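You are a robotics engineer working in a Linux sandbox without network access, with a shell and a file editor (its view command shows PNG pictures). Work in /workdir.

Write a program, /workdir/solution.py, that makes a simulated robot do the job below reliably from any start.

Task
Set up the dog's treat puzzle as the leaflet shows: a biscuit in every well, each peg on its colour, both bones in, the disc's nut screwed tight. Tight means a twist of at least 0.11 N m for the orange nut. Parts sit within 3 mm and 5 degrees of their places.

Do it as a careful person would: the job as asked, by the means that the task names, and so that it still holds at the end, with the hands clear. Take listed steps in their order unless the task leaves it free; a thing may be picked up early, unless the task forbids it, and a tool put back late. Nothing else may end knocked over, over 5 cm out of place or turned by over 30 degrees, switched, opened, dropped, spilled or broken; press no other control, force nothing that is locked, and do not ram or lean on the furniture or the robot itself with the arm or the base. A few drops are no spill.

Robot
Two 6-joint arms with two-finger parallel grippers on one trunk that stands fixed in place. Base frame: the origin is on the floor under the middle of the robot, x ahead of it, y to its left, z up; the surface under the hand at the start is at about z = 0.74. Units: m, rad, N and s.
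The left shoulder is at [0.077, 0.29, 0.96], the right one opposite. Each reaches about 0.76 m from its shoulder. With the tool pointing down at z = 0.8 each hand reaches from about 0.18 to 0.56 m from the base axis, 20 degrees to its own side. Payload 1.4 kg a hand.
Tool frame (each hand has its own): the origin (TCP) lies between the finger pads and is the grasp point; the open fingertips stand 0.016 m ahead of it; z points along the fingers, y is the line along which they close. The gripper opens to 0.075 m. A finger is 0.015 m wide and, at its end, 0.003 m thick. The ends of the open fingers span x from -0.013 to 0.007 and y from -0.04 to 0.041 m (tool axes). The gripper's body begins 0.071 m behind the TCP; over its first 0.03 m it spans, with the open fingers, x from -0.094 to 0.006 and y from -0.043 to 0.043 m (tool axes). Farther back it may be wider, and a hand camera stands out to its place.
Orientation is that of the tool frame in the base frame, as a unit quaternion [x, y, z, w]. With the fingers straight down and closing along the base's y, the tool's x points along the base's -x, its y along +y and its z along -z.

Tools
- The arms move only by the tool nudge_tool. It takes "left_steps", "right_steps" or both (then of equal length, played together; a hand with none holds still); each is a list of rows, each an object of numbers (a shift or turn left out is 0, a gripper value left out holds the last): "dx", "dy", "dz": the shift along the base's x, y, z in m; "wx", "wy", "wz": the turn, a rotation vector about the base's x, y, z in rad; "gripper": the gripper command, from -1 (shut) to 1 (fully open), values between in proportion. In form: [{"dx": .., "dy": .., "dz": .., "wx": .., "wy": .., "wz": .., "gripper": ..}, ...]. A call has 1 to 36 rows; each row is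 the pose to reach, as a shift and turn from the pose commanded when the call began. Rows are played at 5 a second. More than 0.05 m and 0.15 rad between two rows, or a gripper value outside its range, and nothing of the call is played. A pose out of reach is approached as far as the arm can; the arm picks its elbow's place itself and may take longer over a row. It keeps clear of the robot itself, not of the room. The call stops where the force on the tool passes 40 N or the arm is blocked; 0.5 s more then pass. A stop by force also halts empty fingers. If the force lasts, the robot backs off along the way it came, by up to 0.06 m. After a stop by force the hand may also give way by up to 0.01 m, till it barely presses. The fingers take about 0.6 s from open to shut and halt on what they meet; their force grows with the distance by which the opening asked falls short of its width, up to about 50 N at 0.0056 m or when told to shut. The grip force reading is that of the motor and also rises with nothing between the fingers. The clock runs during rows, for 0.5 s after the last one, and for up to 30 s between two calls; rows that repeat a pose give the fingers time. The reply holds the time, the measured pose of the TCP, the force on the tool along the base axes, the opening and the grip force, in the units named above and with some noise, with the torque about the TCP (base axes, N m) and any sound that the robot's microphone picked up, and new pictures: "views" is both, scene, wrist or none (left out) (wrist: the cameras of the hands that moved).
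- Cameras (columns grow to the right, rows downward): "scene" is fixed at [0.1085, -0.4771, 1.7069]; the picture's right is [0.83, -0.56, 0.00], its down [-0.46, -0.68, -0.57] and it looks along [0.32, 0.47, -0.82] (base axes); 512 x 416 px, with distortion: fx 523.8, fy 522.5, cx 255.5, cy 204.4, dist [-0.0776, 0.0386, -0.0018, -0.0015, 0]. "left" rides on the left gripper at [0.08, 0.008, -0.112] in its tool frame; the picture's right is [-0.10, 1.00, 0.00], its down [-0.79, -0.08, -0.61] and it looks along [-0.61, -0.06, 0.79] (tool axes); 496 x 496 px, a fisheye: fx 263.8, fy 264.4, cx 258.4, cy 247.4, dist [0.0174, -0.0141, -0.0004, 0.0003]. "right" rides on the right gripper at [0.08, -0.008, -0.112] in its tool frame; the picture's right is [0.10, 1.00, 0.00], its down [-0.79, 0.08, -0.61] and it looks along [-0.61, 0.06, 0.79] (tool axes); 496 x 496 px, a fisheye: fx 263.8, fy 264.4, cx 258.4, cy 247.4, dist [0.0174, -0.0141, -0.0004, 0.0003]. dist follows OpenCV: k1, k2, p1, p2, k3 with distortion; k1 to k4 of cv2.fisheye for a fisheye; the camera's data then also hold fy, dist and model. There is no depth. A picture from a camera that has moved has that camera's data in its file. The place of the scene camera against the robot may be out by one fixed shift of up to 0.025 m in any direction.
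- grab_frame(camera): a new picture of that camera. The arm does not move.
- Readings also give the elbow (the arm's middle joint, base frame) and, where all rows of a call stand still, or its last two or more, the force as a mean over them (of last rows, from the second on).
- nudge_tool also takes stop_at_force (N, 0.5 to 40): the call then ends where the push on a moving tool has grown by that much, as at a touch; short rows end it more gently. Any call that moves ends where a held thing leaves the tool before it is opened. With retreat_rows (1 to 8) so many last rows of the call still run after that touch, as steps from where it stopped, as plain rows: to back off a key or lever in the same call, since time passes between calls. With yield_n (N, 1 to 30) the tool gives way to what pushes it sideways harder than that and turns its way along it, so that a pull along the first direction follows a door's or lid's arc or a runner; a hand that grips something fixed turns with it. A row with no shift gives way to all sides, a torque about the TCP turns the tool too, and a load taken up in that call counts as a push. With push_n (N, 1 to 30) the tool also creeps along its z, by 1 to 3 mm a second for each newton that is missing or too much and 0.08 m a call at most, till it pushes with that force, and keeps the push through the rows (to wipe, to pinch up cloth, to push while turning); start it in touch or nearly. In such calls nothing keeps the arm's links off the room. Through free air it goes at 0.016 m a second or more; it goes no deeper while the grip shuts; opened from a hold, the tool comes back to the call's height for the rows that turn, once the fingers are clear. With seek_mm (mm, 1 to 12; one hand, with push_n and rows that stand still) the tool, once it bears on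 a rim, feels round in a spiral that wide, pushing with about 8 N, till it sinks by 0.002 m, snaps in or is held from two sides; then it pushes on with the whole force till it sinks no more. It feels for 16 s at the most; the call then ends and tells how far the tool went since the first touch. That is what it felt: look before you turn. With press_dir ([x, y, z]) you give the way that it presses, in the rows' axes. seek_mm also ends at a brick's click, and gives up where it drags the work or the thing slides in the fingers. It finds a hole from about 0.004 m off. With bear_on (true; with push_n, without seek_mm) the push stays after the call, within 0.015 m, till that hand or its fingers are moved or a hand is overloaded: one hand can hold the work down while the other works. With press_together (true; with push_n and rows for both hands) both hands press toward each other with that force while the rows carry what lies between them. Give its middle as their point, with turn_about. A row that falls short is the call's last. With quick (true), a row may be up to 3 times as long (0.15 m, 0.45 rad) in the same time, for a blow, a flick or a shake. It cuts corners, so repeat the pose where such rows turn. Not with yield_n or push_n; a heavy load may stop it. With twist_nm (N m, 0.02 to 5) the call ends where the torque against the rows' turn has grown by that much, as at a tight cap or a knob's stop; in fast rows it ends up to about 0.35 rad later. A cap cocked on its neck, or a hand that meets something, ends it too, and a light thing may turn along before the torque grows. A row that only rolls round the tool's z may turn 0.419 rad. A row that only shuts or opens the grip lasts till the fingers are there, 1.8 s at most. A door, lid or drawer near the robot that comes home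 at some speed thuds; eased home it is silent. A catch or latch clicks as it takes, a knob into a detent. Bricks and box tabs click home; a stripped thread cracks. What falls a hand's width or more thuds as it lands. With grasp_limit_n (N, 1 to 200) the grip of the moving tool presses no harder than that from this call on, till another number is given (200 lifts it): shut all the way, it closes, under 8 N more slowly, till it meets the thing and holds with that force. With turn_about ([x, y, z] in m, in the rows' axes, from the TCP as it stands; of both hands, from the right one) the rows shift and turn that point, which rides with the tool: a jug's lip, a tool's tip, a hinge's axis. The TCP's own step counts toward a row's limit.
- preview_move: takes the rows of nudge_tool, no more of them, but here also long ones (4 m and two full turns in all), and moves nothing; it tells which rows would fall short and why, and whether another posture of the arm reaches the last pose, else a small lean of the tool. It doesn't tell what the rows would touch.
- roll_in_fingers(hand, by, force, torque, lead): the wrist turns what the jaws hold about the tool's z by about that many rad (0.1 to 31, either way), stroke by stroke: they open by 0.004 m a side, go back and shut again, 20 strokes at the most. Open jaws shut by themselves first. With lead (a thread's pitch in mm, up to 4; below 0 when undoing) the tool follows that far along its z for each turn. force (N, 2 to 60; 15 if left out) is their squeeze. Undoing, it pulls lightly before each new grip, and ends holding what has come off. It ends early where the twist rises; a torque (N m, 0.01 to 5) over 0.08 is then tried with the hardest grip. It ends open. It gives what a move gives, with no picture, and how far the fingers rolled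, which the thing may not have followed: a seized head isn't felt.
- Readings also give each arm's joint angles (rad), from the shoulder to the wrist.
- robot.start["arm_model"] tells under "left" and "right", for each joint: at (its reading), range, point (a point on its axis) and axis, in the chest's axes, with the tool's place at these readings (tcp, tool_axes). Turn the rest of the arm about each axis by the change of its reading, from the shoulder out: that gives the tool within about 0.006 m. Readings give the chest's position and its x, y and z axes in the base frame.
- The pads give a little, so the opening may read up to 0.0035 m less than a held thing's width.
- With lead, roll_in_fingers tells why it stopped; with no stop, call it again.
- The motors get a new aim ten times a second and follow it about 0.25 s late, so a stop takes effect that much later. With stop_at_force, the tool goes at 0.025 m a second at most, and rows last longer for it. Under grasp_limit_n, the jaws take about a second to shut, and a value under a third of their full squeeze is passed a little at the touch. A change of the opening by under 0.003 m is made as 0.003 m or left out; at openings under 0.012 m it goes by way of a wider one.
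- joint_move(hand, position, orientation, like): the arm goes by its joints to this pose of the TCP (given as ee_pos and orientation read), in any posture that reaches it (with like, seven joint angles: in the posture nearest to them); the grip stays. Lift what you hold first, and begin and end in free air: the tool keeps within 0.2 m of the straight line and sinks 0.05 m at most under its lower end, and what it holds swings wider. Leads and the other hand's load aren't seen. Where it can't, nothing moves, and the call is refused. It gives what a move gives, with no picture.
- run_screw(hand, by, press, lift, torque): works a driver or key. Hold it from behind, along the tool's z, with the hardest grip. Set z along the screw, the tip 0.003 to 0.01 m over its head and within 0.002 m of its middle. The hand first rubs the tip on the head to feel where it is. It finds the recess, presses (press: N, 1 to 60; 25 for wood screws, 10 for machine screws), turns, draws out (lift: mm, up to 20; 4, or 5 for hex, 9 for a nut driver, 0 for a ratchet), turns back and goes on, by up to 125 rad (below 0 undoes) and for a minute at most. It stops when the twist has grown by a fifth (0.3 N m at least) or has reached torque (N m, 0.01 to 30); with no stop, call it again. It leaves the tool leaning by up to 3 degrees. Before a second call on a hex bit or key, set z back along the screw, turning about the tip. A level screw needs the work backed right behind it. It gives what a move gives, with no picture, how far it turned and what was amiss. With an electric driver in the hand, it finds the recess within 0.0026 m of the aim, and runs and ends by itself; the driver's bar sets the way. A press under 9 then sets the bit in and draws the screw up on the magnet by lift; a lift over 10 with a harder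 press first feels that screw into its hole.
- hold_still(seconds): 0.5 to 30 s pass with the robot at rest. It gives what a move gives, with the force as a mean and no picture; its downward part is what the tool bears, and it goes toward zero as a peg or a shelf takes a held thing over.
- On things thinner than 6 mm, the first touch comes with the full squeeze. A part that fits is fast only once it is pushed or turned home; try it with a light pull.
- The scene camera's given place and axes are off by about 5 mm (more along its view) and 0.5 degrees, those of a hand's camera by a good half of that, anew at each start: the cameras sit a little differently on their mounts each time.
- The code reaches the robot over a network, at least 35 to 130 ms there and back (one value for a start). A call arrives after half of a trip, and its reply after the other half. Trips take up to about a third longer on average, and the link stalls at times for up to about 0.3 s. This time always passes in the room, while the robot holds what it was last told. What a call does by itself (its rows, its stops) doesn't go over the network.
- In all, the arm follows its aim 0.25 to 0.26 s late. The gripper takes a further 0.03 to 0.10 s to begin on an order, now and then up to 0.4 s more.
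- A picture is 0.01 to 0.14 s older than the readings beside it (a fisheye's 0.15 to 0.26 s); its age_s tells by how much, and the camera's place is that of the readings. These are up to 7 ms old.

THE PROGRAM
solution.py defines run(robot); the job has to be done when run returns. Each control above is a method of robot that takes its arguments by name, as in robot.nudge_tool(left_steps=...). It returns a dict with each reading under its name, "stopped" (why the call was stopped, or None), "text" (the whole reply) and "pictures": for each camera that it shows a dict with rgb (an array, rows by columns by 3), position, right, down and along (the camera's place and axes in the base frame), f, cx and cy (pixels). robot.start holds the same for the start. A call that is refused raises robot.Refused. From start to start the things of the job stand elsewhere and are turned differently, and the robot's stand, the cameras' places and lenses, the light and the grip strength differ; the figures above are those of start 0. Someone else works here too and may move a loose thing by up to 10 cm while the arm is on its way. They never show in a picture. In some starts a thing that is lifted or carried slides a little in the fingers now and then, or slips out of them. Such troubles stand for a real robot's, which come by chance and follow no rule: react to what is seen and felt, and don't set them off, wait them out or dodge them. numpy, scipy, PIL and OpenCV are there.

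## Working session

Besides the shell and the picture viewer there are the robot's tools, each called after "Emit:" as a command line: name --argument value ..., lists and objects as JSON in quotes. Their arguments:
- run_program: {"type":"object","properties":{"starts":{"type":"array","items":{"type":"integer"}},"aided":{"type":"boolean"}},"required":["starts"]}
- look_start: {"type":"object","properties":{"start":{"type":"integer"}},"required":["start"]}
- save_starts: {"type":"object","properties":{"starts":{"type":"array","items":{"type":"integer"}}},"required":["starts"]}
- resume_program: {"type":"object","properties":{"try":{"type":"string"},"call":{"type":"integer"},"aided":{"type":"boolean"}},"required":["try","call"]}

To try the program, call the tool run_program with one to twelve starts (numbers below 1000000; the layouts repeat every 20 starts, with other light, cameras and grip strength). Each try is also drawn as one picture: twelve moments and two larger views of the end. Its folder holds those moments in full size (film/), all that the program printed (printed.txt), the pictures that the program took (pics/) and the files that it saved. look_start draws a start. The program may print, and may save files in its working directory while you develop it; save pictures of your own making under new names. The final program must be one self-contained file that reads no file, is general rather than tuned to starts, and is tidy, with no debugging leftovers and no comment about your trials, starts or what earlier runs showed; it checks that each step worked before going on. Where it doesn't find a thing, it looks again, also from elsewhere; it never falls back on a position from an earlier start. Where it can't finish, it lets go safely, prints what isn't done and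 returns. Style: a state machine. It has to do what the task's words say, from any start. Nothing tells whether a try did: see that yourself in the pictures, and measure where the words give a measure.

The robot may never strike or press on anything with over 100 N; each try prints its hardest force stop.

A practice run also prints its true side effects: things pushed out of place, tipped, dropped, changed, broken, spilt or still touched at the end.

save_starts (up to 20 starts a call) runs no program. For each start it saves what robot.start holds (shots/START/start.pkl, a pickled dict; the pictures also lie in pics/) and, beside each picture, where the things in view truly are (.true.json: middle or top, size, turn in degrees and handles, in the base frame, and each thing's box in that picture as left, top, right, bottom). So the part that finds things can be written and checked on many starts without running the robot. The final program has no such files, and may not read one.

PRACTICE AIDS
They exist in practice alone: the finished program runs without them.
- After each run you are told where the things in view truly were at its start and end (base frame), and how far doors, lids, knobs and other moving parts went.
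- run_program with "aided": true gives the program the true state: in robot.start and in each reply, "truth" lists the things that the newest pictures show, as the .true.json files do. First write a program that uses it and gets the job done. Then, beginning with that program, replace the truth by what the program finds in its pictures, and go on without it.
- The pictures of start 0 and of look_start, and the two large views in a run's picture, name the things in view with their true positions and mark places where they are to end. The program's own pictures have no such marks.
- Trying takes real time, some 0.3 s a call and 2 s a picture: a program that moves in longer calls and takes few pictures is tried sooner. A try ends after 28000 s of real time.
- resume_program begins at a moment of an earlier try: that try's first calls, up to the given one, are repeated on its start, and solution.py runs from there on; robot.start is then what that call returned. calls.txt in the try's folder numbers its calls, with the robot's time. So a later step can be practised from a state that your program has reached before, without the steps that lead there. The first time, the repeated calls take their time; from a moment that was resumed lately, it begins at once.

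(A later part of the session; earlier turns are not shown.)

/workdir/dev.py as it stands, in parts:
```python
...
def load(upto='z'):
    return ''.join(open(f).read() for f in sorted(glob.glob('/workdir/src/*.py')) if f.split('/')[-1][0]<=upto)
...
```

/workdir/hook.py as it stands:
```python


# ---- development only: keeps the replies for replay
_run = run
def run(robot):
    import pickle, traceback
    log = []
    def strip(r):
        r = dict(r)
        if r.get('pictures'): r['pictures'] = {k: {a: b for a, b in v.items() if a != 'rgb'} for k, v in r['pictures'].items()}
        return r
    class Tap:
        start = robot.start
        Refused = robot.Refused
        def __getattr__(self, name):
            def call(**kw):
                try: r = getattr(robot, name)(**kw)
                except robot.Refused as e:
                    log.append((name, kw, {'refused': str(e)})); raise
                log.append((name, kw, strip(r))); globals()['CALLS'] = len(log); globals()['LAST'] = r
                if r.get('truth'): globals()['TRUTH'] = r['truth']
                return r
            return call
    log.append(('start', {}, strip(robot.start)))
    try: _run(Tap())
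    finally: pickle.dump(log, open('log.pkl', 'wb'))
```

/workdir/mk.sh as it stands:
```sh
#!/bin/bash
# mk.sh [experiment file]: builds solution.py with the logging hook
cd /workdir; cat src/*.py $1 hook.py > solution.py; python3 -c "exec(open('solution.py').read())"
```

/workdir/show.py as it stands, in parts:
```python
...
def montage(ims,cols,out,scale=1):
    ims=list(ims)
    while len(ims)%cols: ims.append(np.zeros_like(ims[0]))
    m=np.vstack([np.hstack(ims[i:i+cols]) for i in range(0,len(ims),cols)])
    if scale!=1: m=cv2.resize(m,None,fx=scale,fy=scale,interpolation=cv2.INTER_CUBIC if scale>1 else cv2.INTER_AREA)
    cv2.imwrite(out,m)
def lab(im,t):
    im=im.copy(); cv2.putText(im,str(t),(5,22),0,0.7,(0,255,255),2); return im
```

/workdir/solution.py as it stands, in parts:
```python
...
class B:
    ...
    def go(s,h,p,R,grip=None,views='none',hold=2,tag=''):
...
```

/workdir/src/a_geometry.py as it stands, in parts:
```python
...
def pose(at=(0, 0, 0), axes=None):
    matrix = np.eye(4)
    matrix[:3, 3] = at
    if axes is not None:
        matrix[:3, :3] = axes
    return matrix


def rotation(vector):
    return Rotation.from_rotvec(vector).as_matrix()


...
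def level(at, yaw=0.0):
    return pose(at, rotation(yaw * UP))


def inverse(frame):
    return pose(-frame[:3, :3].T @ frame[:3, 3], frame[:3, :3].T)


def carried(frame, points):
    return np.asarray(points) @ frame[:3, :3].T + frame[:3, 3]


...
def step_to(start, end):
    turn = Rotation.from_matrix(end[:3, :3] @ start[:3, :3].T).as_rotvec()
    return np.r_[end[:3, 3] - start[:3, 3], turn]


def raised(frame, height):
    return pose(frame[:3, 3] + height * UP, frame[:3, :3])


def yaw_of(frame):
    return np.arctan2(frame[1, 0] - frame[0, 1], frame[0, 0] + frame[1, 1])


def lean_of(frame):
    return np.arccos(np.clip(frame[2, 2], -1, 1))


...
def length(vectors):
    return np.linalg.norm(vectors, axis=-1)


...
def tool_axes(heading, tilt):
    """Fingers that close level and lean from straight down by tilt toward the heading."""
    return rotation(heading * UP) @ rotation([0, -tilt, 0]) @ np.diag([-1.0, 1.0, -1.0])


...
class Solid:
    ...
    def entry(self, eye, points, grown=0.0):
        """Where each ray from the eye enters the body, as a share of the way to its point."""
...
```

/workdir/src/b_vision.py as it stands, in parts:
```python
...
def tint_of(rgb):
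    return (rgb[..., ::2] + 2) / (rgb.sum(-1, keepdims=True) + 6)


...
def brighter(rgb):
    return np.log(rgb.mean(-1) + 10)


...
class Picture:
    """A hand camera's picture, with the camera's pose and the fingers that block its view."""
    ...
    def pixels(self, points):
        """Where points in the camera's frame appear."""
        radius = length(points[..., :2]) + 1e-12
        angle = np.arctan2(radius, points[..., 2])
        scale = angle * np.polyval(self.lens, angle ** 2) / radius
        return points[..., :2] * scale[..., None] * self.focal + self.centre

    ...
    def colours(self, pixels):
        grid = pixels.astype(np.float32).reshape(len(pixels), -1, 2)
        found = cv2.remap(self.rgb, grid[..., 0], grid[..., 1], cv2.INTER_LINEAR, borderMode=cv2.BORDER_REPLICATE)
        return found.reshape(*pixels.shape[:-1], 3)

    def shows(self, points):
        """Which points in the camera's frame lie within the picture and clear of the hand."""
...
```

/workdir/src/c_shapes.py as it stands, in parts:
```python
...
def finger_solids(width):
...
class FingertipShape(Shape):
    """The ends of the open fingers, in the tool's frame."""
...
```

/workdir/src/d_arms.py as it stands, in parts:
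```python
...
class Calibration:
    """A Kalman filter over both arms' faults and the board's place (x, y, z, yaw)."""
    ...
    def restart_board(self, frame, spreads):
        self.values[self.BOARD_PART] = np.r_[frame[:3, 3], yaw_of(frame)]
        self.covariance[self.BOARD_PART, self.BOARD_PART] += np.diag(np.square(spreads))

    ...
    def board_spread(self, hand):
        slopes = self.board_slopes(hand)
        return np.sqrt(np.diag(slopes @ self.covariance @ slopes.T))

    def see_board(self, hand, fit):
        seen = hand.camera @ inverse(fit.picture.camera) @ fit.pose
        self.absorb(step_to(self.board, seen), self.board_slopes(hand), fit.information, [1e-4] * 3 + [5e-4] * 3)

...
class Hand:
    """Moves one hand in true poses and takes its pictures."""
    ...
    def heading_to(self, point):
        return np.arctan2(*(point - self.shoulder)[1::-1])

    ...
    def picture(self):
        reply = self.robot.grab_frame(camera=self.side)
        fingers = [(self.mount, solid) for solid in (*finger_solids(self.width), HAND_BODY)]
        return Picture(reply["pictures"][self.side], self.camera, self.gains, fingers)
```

```bash
cd /workdir && cat src/d_arms.py replay.py dev.py show.py
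```

```text
# ---------------------------------------------------------------- arms

JOINTS = [0, 1, 3, 4, 5, 6]
LINK_MASSES = [1.47, 0.98, 0.87, 0.7]
ROW_TIME = 0.2

# What makes a hand's true pose differ from its reading, with the usual value and spread of each part.
ZERO, SAG, PLAY, DRIFT, STAND, MOUNT = (slice(k, k + 6) for k in range(0, 36, 6))
USUAL_FAULTS = np.array([0, 5, 0, 8, 0, 0, 0, 0.7, 0.5, 5, 4, 0, -2.4, -0.8, -0.4, -0.2, -1.2, -0.5,
                         0, 0, 0, 0, 0, 0, 4, 0, 0, 0, -17, 0, 0, 0, 0, 0, 0, 0]) / 1000
FAULT_SPREADS = np.array([10, 12, 12, 30, 35, 40, 0.01, 0.5, 2, 4, 4, 0.01, 0.5, 0.6, 0.6, 0.5, 0.4, 0.4,
                          0.8, 0.8, 1, 1.2, 1.2, 1.2, 6, 3, 2, 3, 6, 2, 3, 3, 3, 6, 6, 6]) / 1000


class Arm:
    """An arm's chain of joints, as its motors read it."""

    def __init__(self, model, chest):
        self.rest = np.array(model["at"])[JOINTS]
        self.limits = np.array(model["range"])[JOINTS]
        self.points = np.array(model["point"])[JOINTS] + chest
        self.axes = unit(np.array(model["axis"])[JOINTS])
        self.tool = pose(np.add(model["tcp"], chest), squared(model["tool_axes"]))

    def chain(self, angles):
        """The tool's pose, and each joint's place and axis."""
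        frame, points, axes = np.eye(4), [], []
        for point, axis, turn in zip(self.points, self.axes, rotation(self.axes * (angles - self.rest)[:, None])):
            points.append(carried(frame, point))
            axes.append(frame[:3, :3] @ axis)
            frame = frame @ pose(point - turn @ point, turn)
        return frame @ self.tool, np.array(points), np.array(axes)

    def jacobian(self, angles, point):
        _, points, axes = self.chain(angles)
        return np.vstack([np.cross(axes, point - points).T, axes.T])

    def weight_torques(self, angles):
        tool, points, axes = self.chain(angles)
        middles = [points[1:3].mean(0), points[2:4].mean(0), points[4], points[5] + 0.04 * tool[:3, 2]]
        return np.array([sum(axes[joint] @ np.cross(middles[link] - points[joint], -9.81 * LINK_MASSES[link] * UP)
                             for link in range(int(np.clip(joint - 1, 0, 3)), 4)) for joint in range(6)])

    def solve(self, target, angles):
        """The joint angles for a pose, and whether they reach it with room to spare."""
        scale = np.array([1, 1, 1, 0.2, 0.2, 0.2])
        low, high = (self.limits + [[0.1, -0.1], [0.1, -0.1], [0.3, -0.1], [0.1, -0.08], [0.1, -0.1], [0.1, -0.1]]).T
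        for _ in range(25):
            tool, points, axes = self.chain(angles)
            miss = scale * step_to(tool, target)
            if length(miss) < 2e-5:
                return angles, bool(np.all((angles > low) & (angles < high)))
            slopes = scale[:, None] * np.vstack([np.cross(axes, tool[:3, 3] - points).T, axes.T])
            step = np.linalg.solve(slopes.T @ slopes + 1e-5 * np.eye(6), slopes.T @ miss)
            angles = np.clip(angles + step * min(1, 0.5 / abs(step).max()), *self.limits.T)
        return angles, False


class Calibration:
    """A Kalman filter over both arms' faults and the board's place (x, y, z, yaw)."""

    BOARD_PART = slice(72, 76)

    def __init__(self):
        self.values = np.r_[USUAL_FAULTS, USUAL_FAULTS, np.zeros(4)]
        self.covariance = np.diag(np.r_[FAULT_SPREADS, FAULT_SPREADS, np.ones(4)] ** 2)

    @property
    def board(self):
        return level(self.values[self.BOARD_PART][:3], self.values[self.BOARD_PART][3])

    def restart_board(self, frame, spreads):
        self.values[self.BOARD_PART] = np.r_[frame[:3, 3], yaw_of(frame)]
        self.covariance[self.BOARD_PART, self.BOARD_PART] += np.diag(np.square(spreads))

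    def travel(self, hand, turns):
        """The drift, which no model explains, is renewed as the joints turn."""
        index = np.arange(76)[hand.slot][DRIFT]
        kept = np.exp(-0.02 - length(turns) / 0.3)
        self.values[index] *= kept
        self.covariance[index] *= kept
        self.covariance[:, index] *= kept
        self.covariance[index, index] += (1 - kept ** 2) * FAULT_SPREADS[DRIFT] ** 2

    def absorb(self, miss, slopes, information, floor):
        noise = np.linalg.inv(information + 1e-3 * np.eye(6)) + np.diag(np.square(floor))
        gain = self.covariance @ slopes.T @ np.linalg.inv(slopes @ self.covariance @ slopes.T + noise)
        self.values += gain @ miss
        self.covariance -= gain @ slopes @ self.covariance
        self.covariance = (self.covariance + self.covariance.T) / 2

    def board_slopes(self, hand):
        """How the board's pose, as the hand's camera sees it, changes with the filter's values."""
        slopes = np.zeros((6, 76))
        slopes[:, hand.slot] = -hand.camera_slopes(self.board[:3, 3])
        slopes[:, self.BOARD_PART] = np.eye(6)[:, [0, 1, 2, 5]]
        return slopes

    def board_spread(self, hand):
        slopes = self.board_slopes(hand)
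        return np.sqrt(np.diag(slopes @ self.covariance @ slopes.T))

    def see_board(self, hand, fit):
        seen = hand.camera @ inverse(fit.picture.camera) @ fit.pose
        self.absorb(step_to(self.board, seen), self.board_slopes(hand), fit.information, [1e-4] * 3 + [5e-4] * 3)

    def see_fingers(self, hand, fit):
        """The fit's poses are in the tool's frame."""
        slopes = np.zeros((6, 76))
        slopes[:, hand.slot][:, MOUNT] = -np.eye(6)
        slopes[:, hand.slot][:3, MOUNT][:, 3:] = np.cross(np.eye(3), hand.mount[:3, 3]).T
        self.absorb(step_to(np.eye(4), fit.pose), slopes, fit.information, [3e-4] * 3 + [5e-3] * 3)


class Stopped(Exception):
    """A move met something on its way."""


class Hand:
    """Moves one hand in true poses and takes its pictures."""

    def __init__(self, robot, side, calibration):
        self.robot, self.side, self.calibration = robot, side, calibration
        self.slot = slice(0, 36) if side == "left" else slice(36, 72)
        start = robot.start
        self.arm = Arm(start["arm_model"][side], start["chest position"])
        self.shoulder = self.arm.points[0]
        self.angles, self.slack = self.arm.rest, np.zeros(6)
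        self.gains = np.ones(3)
        self.read(start)
        camera = start["pictures"][side]
        camera = pose(camera["position"], squared([camera["right"], camera["down"], camera["along"]]))
        self.nominal_mount = inverse(self.reading) @ camera
        self.command, self.lag = self.reading, np.zeros(6)

    def read(self, reply):
        side = self.side
        angles = np.array(reply[side + "_joint angles"])[JOINTS]
        tool = self.arm.chain(angles)[0]
        slopes = self.arm.jacobian(angles, tool[:3, 3])[:3]
        angles += slopes.T @ np.linalg.solve(slopes @ slopes.T + 0.01 * np.eye(3), reply[side + "_ee_pos"] - tool[:3, 3])
        self.calibration.travel(self, angles - self.angles)
        self.slack = np.clip(self.slack + (angles - self.angles) / 0.003, -1, 1)
        self.angles = angles
        self.reading = self.arm.chain(angles)[0]
        self.torques = self.arm.weight_torques(angles)
        self.width = reply[side + "_width"]
        self.force = np.array(reply.get(side + "_mean force", reply[side + "_ft_force"]))
        self.twist = reply[side + "_torque"][2]
        self.reply = reply

    # ---- true poses

    @property
    def faults(self):
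        return self.calibration.values[self.slot]

    def true_angles(self, angles, torques, slack):
        faults = self.faults
        return angles + faults[ZERO] + faults[SAG] * torques + faults[PLAY] * slack + faults[DRIFT]

    @property
    def stand(self):
        return moved(pose(self.shoulder), self.faults[STAND]) @ pose(-self.shoulder)

    @property
    def mount(self):
        return moved(self.nominal_mount, self.faults[MOUNT])

    @property
    def tool(self):
        return self.stand @ self.arm.chain(self.true_angles(self.angles, self.torques, self.slack))[0]

    @property
    def camera(self):
        return self.tool @ self.mount

    def camera_slopes(self, point):
        """How a point that rides with the camera shifts and turns with each fault."""
        joints = self.arm.jacobian(self.true_angles(self.angles, self.torques, self.slack), point)

        def rigid(axes, pivot):
            return np.block([[axes, np.cross(axes.T, point - pivot).T], [np.zeros((3, 3)), axes]])

        return np.hstack([joints, joints * self.torques, joints * self.slack, joints,
                          rigid(np.eye(3), self.shoulder), rigid(self.tool[:3, :3], self.camera[:3, 3])])

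    def angles_for(self, target):
        """The readings at which the tool truly has this pose, and whether it is in easy reach."""
        true, _ = self.arm.solve(inverse(self.stand) @ target, self.angles)
        angles = 2 * true - self.true_angles(true, self.arm.weight_torques(true), self.slack)
        return self.arm.solve(self.arm.chain(angles)[0], angles)

    def reaches(self, target):
        true, reached = self.arm.solve(inverse(self.stand) @ target, self.angles)
        return reached and self.arm.solve(self.arm.chain(2 * true - self.true_angles(
            true, self.arm.weight_torques(true), 0))[0], true)[1]

    def heading_to(self, point):
        return np.arctan2(*(point - self.shoulder)[1::-1])

    # ---- moves

    def play(self, commands, grip=None, **options):
        """Runs the rows to these commanded poses. Returns why the robot stopped, if it did."""
        for first in range(0, len(commands), 36):
            rows = [dict(zip(("dx", "dy", "dz", "wx", "wy", "wz"), step_to(self.command, command).tolist()))
                    for command in commands[first:first + 36]]
            if grip is not None:
                rows[0]["gripper"] = float(np.clip(2 * grip / OPEN_WIDTH - 1, -1, 1))
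            self.read(self.robot.nudge_tool(**{self.side + "_steps": rows}, **options))
            self.command = commands[first:first + 36][-1]
            if self.reply["stopped"] or "out of reach" in self.reply["text"]:
                self.command, self.lag = self.reading, np.zeros(6)
                return self.reply["stopped"] or "out of reach"
        return None

    def rows_through(self, targets, speed):
        """Commanded poses for a path that starts and ends gently."""
        corners = [self.command] + [moved(self.arm.chain(self.angles_for(target)[0])[0], self.lag)
                                    for target in targets]
        steps = np.array([step_to(*pair) for pair in zip(corners, corners[1:])])
        ends = np.cumsum(np.maximum(length(steps[:, :3]), 0.27 * length(steps[:, 3:])) + 1e-6)
        count = int(np.ceil(ends[-1] / (speed * ROW_TIME) + 1.3))
        paces = np.minimum(np.minimum(np.arange(count), np.arange(count)[::-1]) / 2 + 0.5, 1)
        rows = []
        for way in np.cumsum(paces) / paces.sum() * ends[-1]:
            k = min(np.searchsorted(ends, way), len(steps) - 1)
            rows.append(moved(corners[k], steps[k] * (1 - (ends[k] - way) / np.diff(ends, prepend=0)[k])))
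        return rows

    def go(self, *targets, speed=0.16, grip=None, **options):
        """Moves through true poses in free air."""
        rows = self.rows_through(targets, speed)
        reason = self.play(rows + rows[-1:], grip, **options)
        if reason:
            raise Stopped(reason)

    def settle(self, target, across=1 * MM, upright=1.5 * MM, tries=6):
        """Corrects what friction and tremor leave of a move."""
        for _ in range(tries):
            miss = step_to(self.tool, target)
            if length(miss[:2]) < across and abs(miss[2]) < upright:
                return True
            self.lag = np.clip(self.lag + 0.6 * miss, *np.outer([-1, 1], [8 * MM] * 3 + [2 * DEG] * 3))
            self.go(target, speed=0.02)
        return False

    def grip(self, width, force=None):
        options = {} if force is None else {"grasp_limit_n": force}
        self.play([self.command] * 2, width, **options)

    def picture(self):
        reply = self.robot.grab_frame(camera=self.side)
        fingers = [(self.mount, solid) for solid in (*finger_solids(self.width), HAND_BODY)]
        return Picture(reply["pictures"][self.side], self.camera, self.gains, fingers)
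import pickle, glob, cv2
class End(BaseException): pass
class Replay:
    class Refused(Exception): pass
    def __init__(s,run,stop=None):
        s.log=pickle.load(open(f'/workdir/runs/{run}/log.pkl','rb')); s.i=0; s.stop=stop; s.env=None
        files={c:sorted(glob.glob(f'/workdir/runs/{run}/pics/*_{c}.png')) for c in('left','right','scene')}
        for n,kw,r in s.log:
            for c,v in (r.get('pictures') or {}).items(): v['file']=files[c].pop(0)
        s.start=s.get(0)
    def get(s,i):
        r=dict(s.log[i][2])
        if r.get('pictures'): r['pictures']={c:dict(v,rgb=cv2.imread(v['file'])[:,:,::-1].copy()) for c,v in r['pictures'].items()}
        return r
    def __getattr__(s,name):
        def call(**kw):
            s.i+=1
            if s.i>=len(s.log) or (s.stop and s.i>s.stop): raise End('end')
            if s.log[s.i][0]!=name: raise End(f'diverged at {s.i}: {name} vs {s.log[s.i][0]}')
            if 'refused' in s.log[s.i][2]: raise s.Refused(s.log[s.i][2]['refused'])
            r=s.get(s.i)
            if s.env is not None:
                s.env['CALLS']=s.i+1; s.env['LAST']=r
                if r.get('truth'): s.env['TRUTH']=r['truth']
            return r
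        return call
import glob, pickle, sys
import numpy as np
np.set_printoptions(precision=3,suppress=True,linewidth=200)
from show import *
def load(upto='z'):
    return ''.join(open(f).read() for f in sorted(glob.glob('/workdir/src/*.py')) if f.split('/')[-1][0]<=upto)
def drawfit(fit,scale=4,half=None,im=None):
    p=fit.picture; import cv2
    X=fit.points@fit.pose[:3,:3].T+fit.pose[:3,3]; X=(X-p.camera[:3,3])@p.camera[:3,:3]; uv=p.pixels(X)
    c=(uv.min(0)+uv.max(0))/2
    if half is None: half=np.ptp(uv,axis=0).max()/2+10
    scale=180/half; M=np.array([[scale,0,180-c[0]*scale],[0,scale,180-c[1]*scale]])
    im=cv2.warpAffine((255*(np.clip(p.rgb[:,:,::-1],0,255)/255)**0.7).astype(np.uint8),M,(360,360),flags=cv2.INTER_CUBIC)
    for q,g in zip(uv@M[:,:2].T+M[:,2],fit.good): cv2.circle(im,tuple(np.round(q*8).astype(int)),10,(255,255,255) if g else (255,0,255),-1,cv2.LINE_AA,3)
    return im
import pickle, cv2, numpy as np, sys
def montage(ims,cols,out,scale=1):
    ims=list(ims)
    while len(ims)%cols: ims.append(np.zeros_like(ims[0]))
    m=np.vstack([np.hstack(ims[i:i+cols]) for i in range(0,len(ims),cols)])
    if scale!=1: m=cv2.resize(m,None,fx=scale,fy=scale,interpolation=cv2.INTER_CUBIC if scale>1 else cv2.INTER_AREA)
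    cv2.imwrite(out,m)
def lab(im,t):
    im=im.copy(); cv2.putText(im,str(t),(5,22),0,0.7,(0,255,255),2); return im
```

View /workdir/start0/pics/000_scene.png

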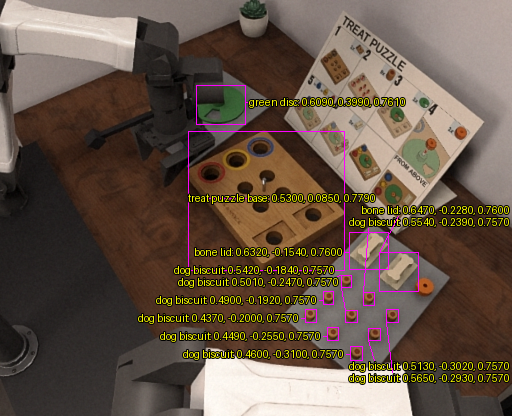

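```bash
cd /workdir && cat solution.py | head -80; ls runs/003_start0/pics | wc -l; python3 -c "
import json
for t in json.load(open('shots/0/pics/000_scene.true.json')) if isinstance(json.load(open('shots/0/pics/000_scene.true.json')),list) else json.load(open('shots/0/pics/000_scene.true.json')).items(): print(t)" | cut -c1-260
```

```text
import numpy as np, pickle
from scipy.spatial.transform import Rotation as Rot
np.set_printoptions(precision=4,suppress=True,linewidth=200)
class Arm:
    def __init__(s, m, chest=(0,0,0.96)):
        idx=[0,1,3,4,5,6]
        s.q0=np.array(m['at'])[idx]; s.rng=np.array(m['range'])[idx]
        s.p=np.array(m['point'])[idx]+chest; s.a=np.array(m['axis'])[idx]; s.a/=np.linalg.norm(s.a,axis=1)[:,None]
        s.t=np.array(m['tcp'])+chest; s.R=Rot.from_matrix(np.array(m['tool_axes']).T).as_matrix()
    def fk(s,q,full=False):
        R=np.eye(3); t=np.zeros(3); P=[];A=[]
        for i in range(6):
            P.append(R@s.p[i]+t);A.append(R@s.a[i])
            Ri=Rot.from_rotvec(s.a[i]*(q[i]-s.q0[i])).as_matrix()
            t=t+R@(s.p[i]-Ri@s.p[i]); R=R@Ri
        if full: return R@s.t+t, R@s.R, np.array(P), np.array(A)
        return R@s.t+t, R@s.R
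    def ik(s,p,R,q=None):
        q=(s.q0 if q is None else q).copy()
        for k in range(60):
            pp,RR,P,A=s.fk(q,True)
            e=np.r_[p-pp,0.2*Rot.from_matrix(R@RR.T).as_rotvec()]
            if np.linalg.norm(e)<1e-5: break
            J=np.vstack([np.cross(A,pp-P).T,0.2*A.T])
            dq=np.linalg.solve(J.T@J+1e-5*np.eye(6),J.T@e)
            dq*=min(1,0.3/np.abs(dq).max())
            q=np.clip(q+dq,s.rng[:,0],s.rng[:,1])
        return q,np.linalg.norm(e)
def tool(yaw,tilt):
    D=np.diag([-1.,1,-1])
    return Rot.from_euler('z',yaw).as_matrix()@Rot.from_euler('y',-tilt).as_matrix()@D
class B:
    def __init__(s,robot):
        s.r=robot; s.last=robot.start; s.log=[dict(robot.start)]
        s.arm={h:Arm(robot.start['arm_model'][h]) for h in ('left','right')}
        s.cmd={h:s.pose(h) for h in s.arm}
    def pose(s,h):
        return np.array(s.last[h+'_ee_pos']),Rot.from_quat(s.last[h+'_orientation']).as_matrix()
    def go(s,h,p,R,grip=None,views='none',hold=2,tag=''):
        p0,R0=s.cmd[h]; d=np.array(p)-p0; w=Rot.from_matrix(R@R0.T).as_rotvec()
        n=int(max(1,np.ceil(np.linalg.norm(d)/0.03),np.ceil(np.linalg.norm(w)/0.12)))
        rows=[]
        for k in list(range(1,n+1))+[n]*hold:
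            f=k/n; r=dict(zip(['dx','dy','dz','wx','wy','wz'],map(float,np.r_[d*f,w*f])))
            if grip is not None: r['gripper']=grip
            rows.append(r)
        kw={h+'_steps':rows}
        if views!='none': kw['views']=views
        s.last=s.r.nudge_tool(**kw); s.cmd[h]=(np.array(p),R)
        s.log.append(dict(s.last,hand=h,cmd=s.cmd[h],tag=tag))
        if 'reach' in s.last['text'] or s.last['stopped']: print(len(s.log)-1,s.last['stopped'],[l for l in s.last['text'].split('\n') if 'reach' in l])


def run(robot):
    b=B(robot); D=np.radians; h='left'
    p=np.array((0.53,0.085,0.87)); R=tool(D(-24),D(17)); b.go(h,p,R)
    def rep(name,f,n=16):
        P=[];F=[];t=b.last['time']
        for k in range(n):
            b.last=f(); P.append((np.array(b.last[h+'_ee_pos'])-p)*1000); F.append(b.last.get(h+'_mean force',[0,0,0]))
        P=np.array(P)
        print(name,'dt',round((b.last['time']-t)/n,2),'mean',P.mean(0).round(1),'std',P.std(0).round(2),'Fstd',np.std(F,0).round(2)); print(P.T.round(1))
    N=lambda rows,**k: robot.nudge_tool(left_steps=rows,**k)
    z=lambda *a:[{'dz':v/1000} for v in a]
    rep('hold',lambda:robot.hold_still(seconds=0.5),8)
    rep('zero1',lambda:N(z(0)))
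    rep('zero6',lambda:N(z(0,0,0,0,0,0)))
    rep('grip',lambda:N([{'gripper':0.5}]))
    def two(rows,**k):
        N(z(10)); return N(rows,**k)
    rep('down1',lambda:two(z(-10)))
    rep('down slow',lambda:two(z(*range(-1,-11,-1))))
    rep('down hold',lambda:two(z(-5,-10,-10,-10,-10,-10)))
    rep('down force',lambda:two(z(-10),stop_at_force=20))
    def jm():
        N(z(10)); return robot.joint_move(hand=h,position=list(map(float,p)),orientation=list(map(float,Rot.from_matrix(R).as_quat())))
    rep('jm',jm)
    rep('hold',lambda:robot.hold_still(seconds=2),8)
138
('time_s', 0.0)
('things', [{'name': 'treat puzzle base', 'centre': [0.53, 0.085, 0.779], 'size': [0.3, 0.22, 0.078], 'yaw': -90.0, 'tilt': 0, 'foot_top_z': [0.74, 0.818], 'box': [188, 131, 344, 270]}, {'name': 'dog biscuit', 'centre': [0.437, -0.2, 0.757], 'size': [0.02, 0.0
```

```bash
cd /workdir && python3 -c "
from show import *
import glob
ims=[]
for s in (0,3,7):
    for c in ('left','right'):
        ims.append(lab(cv2.imread(f'shots/{s}/pics/000_{c}.png'),f'{s} {c}'))
montage(ims,3,'tmp/m.png',0.8)
import pickle
log=pickle.load(open('runs/003_start0/log.pkl','rb'))
print(len(log)); 
import numpy as np
for i,r in enumerate(log):
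    if r.get('pictures'): print(i,r.get('hand'),r.get('tag'),list(r['pictures']),np.round(r[(r.get('hand') or 'left')+'_ee_pos'],3))
" | awk 'NR<12 || NR%4==0'; ls runs/003_start0/pics | head -8
```

```text
179
0 None None ['scene', 'right', 'left'] [0.312 0.119 0.971]
2 left cal ['left'] [0.468 0.243 0.867]
3 left cal ['left'] [0.454 0.213 0.886]
4 left cal ['left'] [0.527 0.131 0.882]
5 left cal ['left'] [0.459 0.02  0.884]
6 left cal ['left'] [0.524 0.058 0.889]
7 left cal ['left'] [0.52  0.131 0.874]
8 left cal ['left'] [0.471 0.014 0.9  ]
9 left cal ['left'] [0.503 0.218 0.896]
10 left cal ['left'] [0.473 0.123 0.911]
11 left cal ['left'] [0.511 0.198 0.872]
15 left cal ['left'] [0.392 0.114 0.916]
19 left cal ['left'] [0.452 0.012 0.903]
23 left cal ['left'] [0.387 0.086 0.883]
50 left step1 ['left'] [0.498 0.097 0.868]
85 left grip ['left'] [0.499 0.09  0.866]
91 right cal ['right'] [ 0.443 -0.09   0.872]
95 right cal ['right'] [ 0.428 -0.019  0.922]
99 right cal ['right'] [ 0.483 -0.023  0.91 ]
103 right cal ['right'] [ 0.387 -0.03   0.863]
107 right cal ['right'] [0.464 0.102 0.884]
111 right cal ['right'] [0.42  0.017 0.897]
131 right step0 ['right'] [ 0.494 -0.002  0.866]
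171 right step2 ['right'] [ 0.5   -0.002  0.864]
177 right grip ['right'] [ 0.5   -0.001  0.869]
000_left.json
000_left.png
000_right.json
000_right.png
000_scene.json
000_scene.png
002_left.json
002_left.png
```

View /workdir/tmp/m.png

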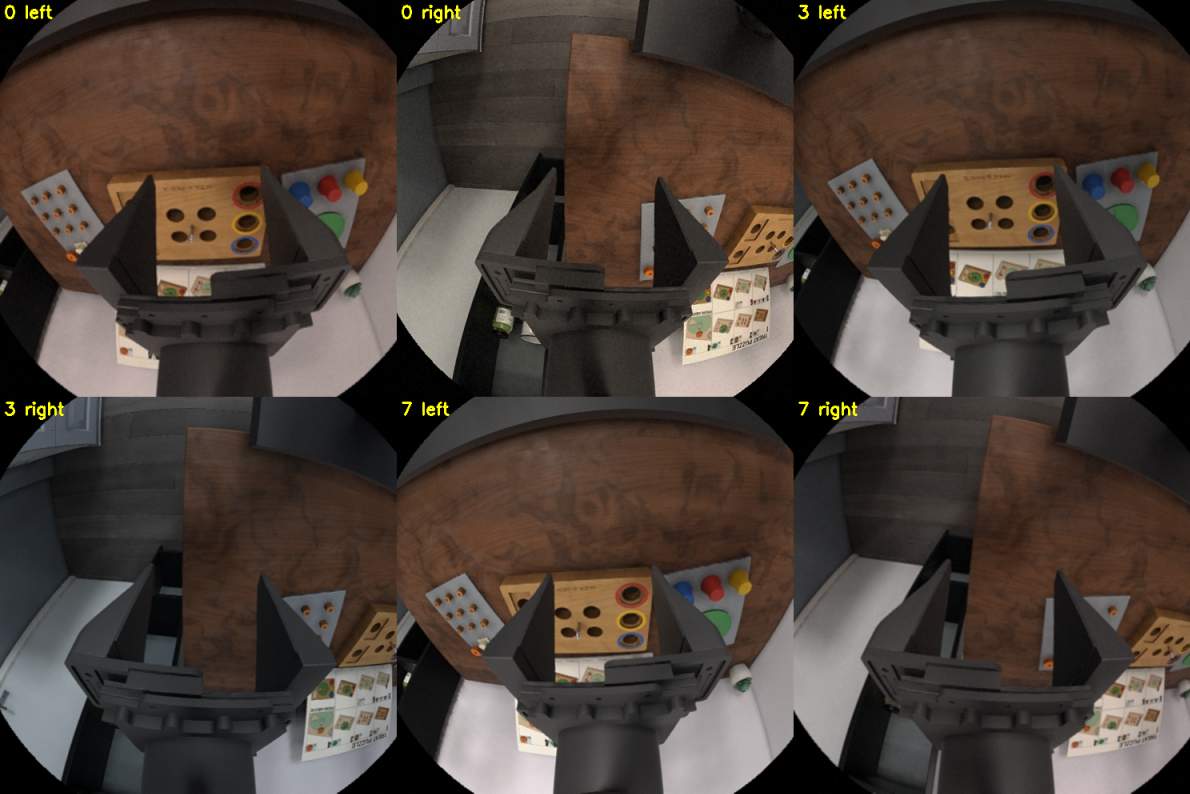

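```bash
cd /workdir && cat > src/e_scene.py <<'EOF'


# ---------------------------------------------------------------- what is where

TABLE_HEIGHT = 0.74
CELL = 4 * MM


def board_template(yaw):
    """The bare base as it looks from above."""
    steps = (np.arange(97) - 48) * CELL / MM
    points = np.stack(np.meshgrid(steps, steps, indexing="ij"), -1) @ rotation(yaw * UP)[:2, :2]
    image = np.full((97, 97, 3), (80, 55, 40), np.float32)
    image[np.all(abs(points) < BOARD_HALF, -1)] = (150, 110, 66)
    for colour, socket in SOCKETS.items():
        red, blue = TINTS[colour]
        image[length(points - socket) < 31] = 300 * np.array([red, 1 - red - blue, blue])
    for well in WELLS:
        image[length(points - well) < WELL_RADIUS + 2] = (45, 30, 18)
    return image


def board_guesses(picture, height):
    """The likeliest poses of the base, by matching its look against the picture laid flat."""
    def features(rgb):
        return np.dstack([brighter(rgb), 3 * tint_of(rgb)]).astype(np.float32)

    xs, ys = np.arange(0.1, 0.95, CELL), np.arange(-0.6, 0.7, CELL)
    points = carried(inverse(picture.camera), np.stack(np.meshgrid(xs, ys, [height], indexing="ij"), -1)[:, :, 0])
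    visible = picture.shows(points.reshape(-1, 3)).reshape(points.shape[:2])
    flat = features(picture.colours(picture.pixels(points))) * visible[..., None]
    around = cv2.GaussianBlur(flat, (0, 0), 8) / (cv2.GaussianBlur(1.0 * visible, (0, 0), 8)[..., None] + 1e-6)
    flat = ((flat - around) * visible[..., None]).astype(np.float32)
    found = []
    for yaw in np.arange(-180, 180, 4) * DEG:
        template = features(board_template(yaw))
        template -= cv2.GaussianBlur(template, (0, 0), 8)
        scores = cv2.GaussianBlur(cv2.matchTemplate(flat, template, cv2.TM_CCORR), (0, 0), 1)
        _, score, _, (column, row) = cv2.minMaxLoc(scores)
        found.append((-score, xs[row + 48], ys[column + 48], yaw))
    return [level((x, y, height), yaw) for _, x, y, yaw in sorted(found)[:5]]


def balance(picture, board):
    """Gains that give the base's bare wood its usual colour."""
    spots = [(x, y, 0) for x in (-90, -80, 80, 90) for y in range(-70, 71, 10)]
    points = carried(inverse(picture.camera) @ board, np.array(spots) * MM)
    points = points[picture.shows(points)]
    if len(points) < 10:
        return np.ones(3)
    wood = np.median(picture.colours(picture.pixels(points)), 0)
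    return 330 * np.array([WOOD[0], 1 - sum(WOOD), WOOD[1]]) / wood
EOF
cat > t1.py <<'EOF'
from dev import *
exec(load('e'))
import time
ims=[]
for s in range(20):
    st=pickle.load(open(f'shots/{s}/start.pkl','rb'))
    class R: start=st
    cal=Calibration(); h=Hand(R,'left',cal)
    fingers=[(h.mount,solid) for solid in (*finger_solids(h.width),HAND_BODY)]
    p=Picture(st['pictures']['left'],h.camera,1.0,fingers)
    t=time.time(); gs=board_guesses(p,0.778); t1=time.time()
    fits=[Fit(p,BOARD,g,[.02,.02,.02,.06,.06,.1],(14,10,6,3,2)) for g in gs]
    f=max(fits,key=lambda f:f.count)
    print(s,round(t1-t,2),round(time.time()-t1,2),gs[0][:3,3],round(yaw_of(gs[0])/DEG),[round(f.share,2) for f in fits],f.count,f.pose[:3,3],round(lean_of(f.pose)/DEG,1),balance(p,f.pose))
EOF
python3 t1.py
```

```text
0 0.83 0.25 [0.536 0.068 0.778] 0 [0.94, 0.94, 0.94, 0.94, 0.57] 250 [0.527 0.07  0.786] 1.2 [0.998 1.038 1.07 ]
1 0.82 0.25 [0.532 0.084 0.778] 4 [0.94, 0.94, 0.94, 0.94, 0.59] 284 [0.532 0.084 0.778] 1.7 [0.885 0.875 0.806]
2 0.8 0.25 [0.524 0.072 0.778] 0 [0.87, 0.87, 0.87, 0.87, 0.56] 260 [0.525 0.074 0.778] 1.1 [0.985 0.997 1.019]
3 0.77 0.26 [0.524 0.088 0.778] -4 [0.9, 0.9, 0.9, 0.9, 0.62] 297 [0.525 0.086 0.779] 1.9 [1.099 1.109 1.117]
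4 0.76 0.25 [0.516 0.092 0.778] 0 [0.92, 0.92, 0.92, 0.92, 0.6] 263 [0.527 0.094 0.769] 2.0 [0.922 0.919 0.92 ]
5 0.79 0.25 [0.564 0.052 0.778] 0 [0.91, 0.91, 0.91, 0.91, 0.91] 283 [0.539 0.055 0.804] 5.5 [1.057 1.094 1.141]
6 0.79 0.26 [0.512 0.072 0.778] -4 [0.95, 0.95, 0.95, 0.6, 0.95] 329 [0.516 0.073 0.776] 1.5 [1.093 1.018 0.946]
7 0.79 0.24 [0.516 0.084 0.778] 0 [0.93, 0.93, 0.93, 0.93, 0.58] 279 [0.528 0.083 0.766] 1.7 [0.979 0.963 0.935]
8 0.78 0.26 [0.512 0.08  0.778] 0 [0.89, 0.89, 0.89, 0.65, 0.65] 281 [0.523 0.081 0.77 ] 2.0 [1.286 1.349 1.368]
9 0.79 0.25 [0.52  0.1   0.778] 0 [0.91, 0.91, 0.91, 0.91, 0.62] 293 [0.525 0.101 0.772] 2.9 [1.056 1.129 1.138]
10 0.81 0.25 [0.536 0.092 0.778] 4 [0.91, 0.91, 0.91, 0.91, 0.59] 230 [0.537 0.092 0.779] 1.2 [1.043 1.029 1.007]
11 0.79 0.24 [0.532 0.084 0.778] 0 [0.95, 0.95, 0.95, 0.95, 0.61] 256 [0.533 0.085 0.782] 0.6 [0.92  0.895 0.86 ]
12 0.8 0.26 [0.5   0.1   0.778] -4 [0.91, 0.91, 0.91, 0.64, 0.91] 308 [0.516 0.098 0.761] 4.4 [1.034 1.045 1.08 ]
13 0.82 0.27 [0.516 0.1   0.778] 4 [0.93, 0.93, 0.93, 0.93, 0.62] 301 [0.525 0.101 0.769] 2.4 [0.859 0.862 0.881]
14 0.82 0.26 [0.536 0.104 0.778] 0 [0.93, 0.93, 0.93, 0.93, 0.57] 217 [0.536 0.106 0.781] 2.5 [0.863 0.879 0.86 ]
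15 0.85 0.25 [0.568 0.06  0.778] 4 [0.93, 0.93, 0.93, 0.11, 0.12] 215 [0.542 0.064 0.808] 7.5 [0.996 1.05  1.069]
16 0.83 0.27 [0.512 0.096 0.778] -8 [0.87, 0.87, 0.87, 0.87, 0.51] 240 [0.533 0.094 0.76 ] 4.1 [1.093 1.109 1.101]
17 0.82 0.27 [0.532 0.076 0.778] 0 [0.9, 0.9, 0.9, 0.9, 0.58] 251 [0.531 0.077 0.779] 0.9 [1.118 1.078 1.091]
18 0.84 0.25 [0.536 0.076 0.778] 0 [0.89, 0.89, 0.89, 0.88, 0.59] 221 [0.528 0.078 0.787] 1.4 [1.282 1.391 1.474]
19 0.8 0.24 [0.544 0.076 0.778] 0 [0.93, 0.93, 0.93, 0.93, 0.61] 252 [0.537 0.077 0.789] 3.0 [1.065 1.11  1.121]
```

```bash
cd /workdir && cat >> src/e_scene.py <<'EOF'


class Thing:
    """A part and its pose."""

    def __init__(self, shape, frame):
        self.shape, self.pose = shape, frame

    @property
    def middle(self):
        return carried(self.pose, self.shape.middle)

    def covers(self, eye, points):
        frame = inverse(self.pose)
        eye, points = carried(frame, eye), carried(frame, points)
        return np.any([solid.entry(eye, points, 1.5 * MM) < 1 for solid in self.shape.solids], 0)


class Scene:
    """What the cameras have found: the base, and the parts about it, on it and in the hands."""

    def __init__(self):
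        self.calibration = Calibration()
        self.things = []

    @property
    def board(self):
        return self.calibration.board

    @property
    def table(self):
        return self.board[2, 3] - BOARD_THICK * MM

    def hidden(self, but=None):
        def covered(eye, points):
            found = np.zeros(len(points), bool)
            for thing in self.things:
                if thing is not but:
                    found |= thing.covers(eye, points)
            return found
        return covered

    def look(self, hand):
        """A new picture. If the base shows in it, that corrects the hand's calibration."""
        picture = hand.picture()
        spread = 3 * self.calibration.board_spread(hand) + ([2 * MM] * 3 + [0.5 * DEG] * 3)
        reaches = (12, 8, 5, 3, 2) if spread[:3].max() > 6 * MM else (4, 3, 2)
        fit = Fit(picture, BOARD, self.board, spread, reaches, self.hidden())
        picture.board_fit = fit
        if fit.count > 60 and fit.share > 0.7:
            self.calibration.see_board(hand, fit)
            picture.camera = hand.camera
        return picture

    def find_board(self, hand):
        picture = hand.picture()
        fits = [Fit(picture, BOARD, guess, [20 * MM] * 3 + [5 * DEG] * 3, (14, 10, 6, 3, 2), self.hidden())
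                for guess in board_guesses(picture, TABLE_HEIGHT + BOARD_THICK * MM)]
        fit = max(fits, key=lambda fit: fit.count * fit.share)
        if fit.count < 120 or fit.share < 0.75:
            return False
        self.calibration.restart_board(fit.pose, [0.1, 0.1, 0.1, 0.5])
        self.calibration.see_board(hand, fit)
        hand.gains = hand.gains * balance(picture, fit.pose)
        return True
EOF
cat > x1.py <<'EOF'

def stance(hand, point, turn=0.0, tilt=0.0):
    point = np.array(point)
    for t in np.arange(tilt, 50*DEG, 2*DEG):
        p = pose(point, tool_axes(hand.heading_to(point)+turn, t))
        if hand.reaches(p): return p
    raise ValueError(point)

def see_fingers(sc, hand, picture):
    data = Picture.__new__(Picture); data.__dict__.update(picture.__dict__)
    data.camera, data.fingers = hand.mount, ()
    fit = Fit(data, FingertipShape(finger_solids(hand.width)), np.eye(4), [3*MM]*3+[0.5*DEG]*3, (8,5,3,2))
    print('  fingers', round(fit.share,2), fit.count, step_to(np.eye(4), fit.pose)*1000)
    if fit.share > 0.6: sc.calibration.see_fingers(hand, fit)

def calibrate(sc, hand):
    s = 1 if hand.side == 'left' else -1
    hand.go(stance(hand, (0.42, 0.06 if s < 0 else 0.11, 0.95)))
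    print(hand.side, 'found', sc.find_board(hand), hand.gains)
    b = sc.board[:3,3]
    for (dx,dy,dz),turn,tilt in [((-0.04,0.02,0.10),0,10),((-0.04,0.12,0.10),-45,0),((-0.02,-0.07,0.10),45,10),((-0.06,-0.05,0.17),10,0),((-0.13,0.06,0.08),0,20),((0.0,0.08,0.09),-20,0),((-0.02,-0.02,0.08),0,20)]:
        p = b + [dx, s*dy - (0.04 if s < 0 else 0), dz]
        hand.go(stance(hand, p, s*turn*DEG, tilt*DEG))
        before = sc.board; cam = hand.camera
        pic = sc.look(hand); f = pic.board_fit
        print('  view', round(f.share,2), f.count, 'innov', (step_to(before, f.pose)*1000).round(1), 'spread', (sc.calibration.board_spread(hand)*1000).round(1))
        if (dx,dy,dz) in ((-0.04,0.02,0.10),(-0.02,-0.02,0.08)): see_fingers(sc, hand, pic)
    print((hand.faults*1000).round(1).reshape(6,6))

def park(hand):
    s = 1 if hand.side == 'left' else -1
    hand.go(stance(hand, (0.30, s*0.44, 0.96)))

def true_things(sc, name):
    B = level((0.53,0.085,0.778))
    out = []
    for t in ALL.values():
        if name in t['name']:
            c = np.array([*t['centre'][:2], t['foot_top_z'][0]])
            out.append((t['name'], sc.board @ inverse(B) @ level(c, t['yaw']*DEG)))
    return out

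ALL = {}
def note(reply):
    for t in reply.get('truth', []) if isinstance(reply.get('truth'), list) else (reply.get('truth') or {}).get('things', []):
        ALL[t['name'], tuple(np.round(t['centre'],2))] = t

def run(robot):
    np.set_printoptions(precision=3, suppress=True, linewidth=200)
    note(robot.start)
    sc = Scene(); L = Hand(robot,'left',sc.calibration); R = Hand(robot,'right',sc.calibration)
    for hand, s in ((L,1),(R,-1)):
        calibrate(sc, hand)
        for az in ((-10,15,40) if s>0 else (35,10,-15)):
            hand.go(stance(hand, hand.shoulder*[1,1,0] + [0.42*np.cos(az*DEG), 0.42*np.sin(az*DEG), 0.92]))
            sc.look(hand); note(LAST)
        todo = [(PEGS[c], n, T) for c in PEGS for n,T in true_things(sc, c)] + [(DISC,n,T) for n,T in true_things(sc,'disc')] if s>0 else [(BISCUIT,n,T) for n,T in true_things(sc,'biscuit')[::2]] + [(BONE,n,T) for n,T in true_things(sc,'bone')]
        for shape, n, T in todo:
            hand.go(stance(hand, T[:3,3] + [0,0,shape.height+0.04]))
            pic = sc.look(hand)
            f = Fit(pic, shape, T, [.01,.01,.01,.03,.03,.1], (10,6,3,2))
            print(n, round(f.share,2), f.count, (step_to(T, f.pose)*1000).round(1), 'board', pic.board_fit.count)
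        if s<0:
            hand.go(stance(hand, (0.665,-0.29,0.80))); sc.look(hand)
        hand.go(raised(hand.tool,0.05)); park(hand)
    print(sc.board)
EOF
./mk.sh x1.py
```

```text
(no output)
```

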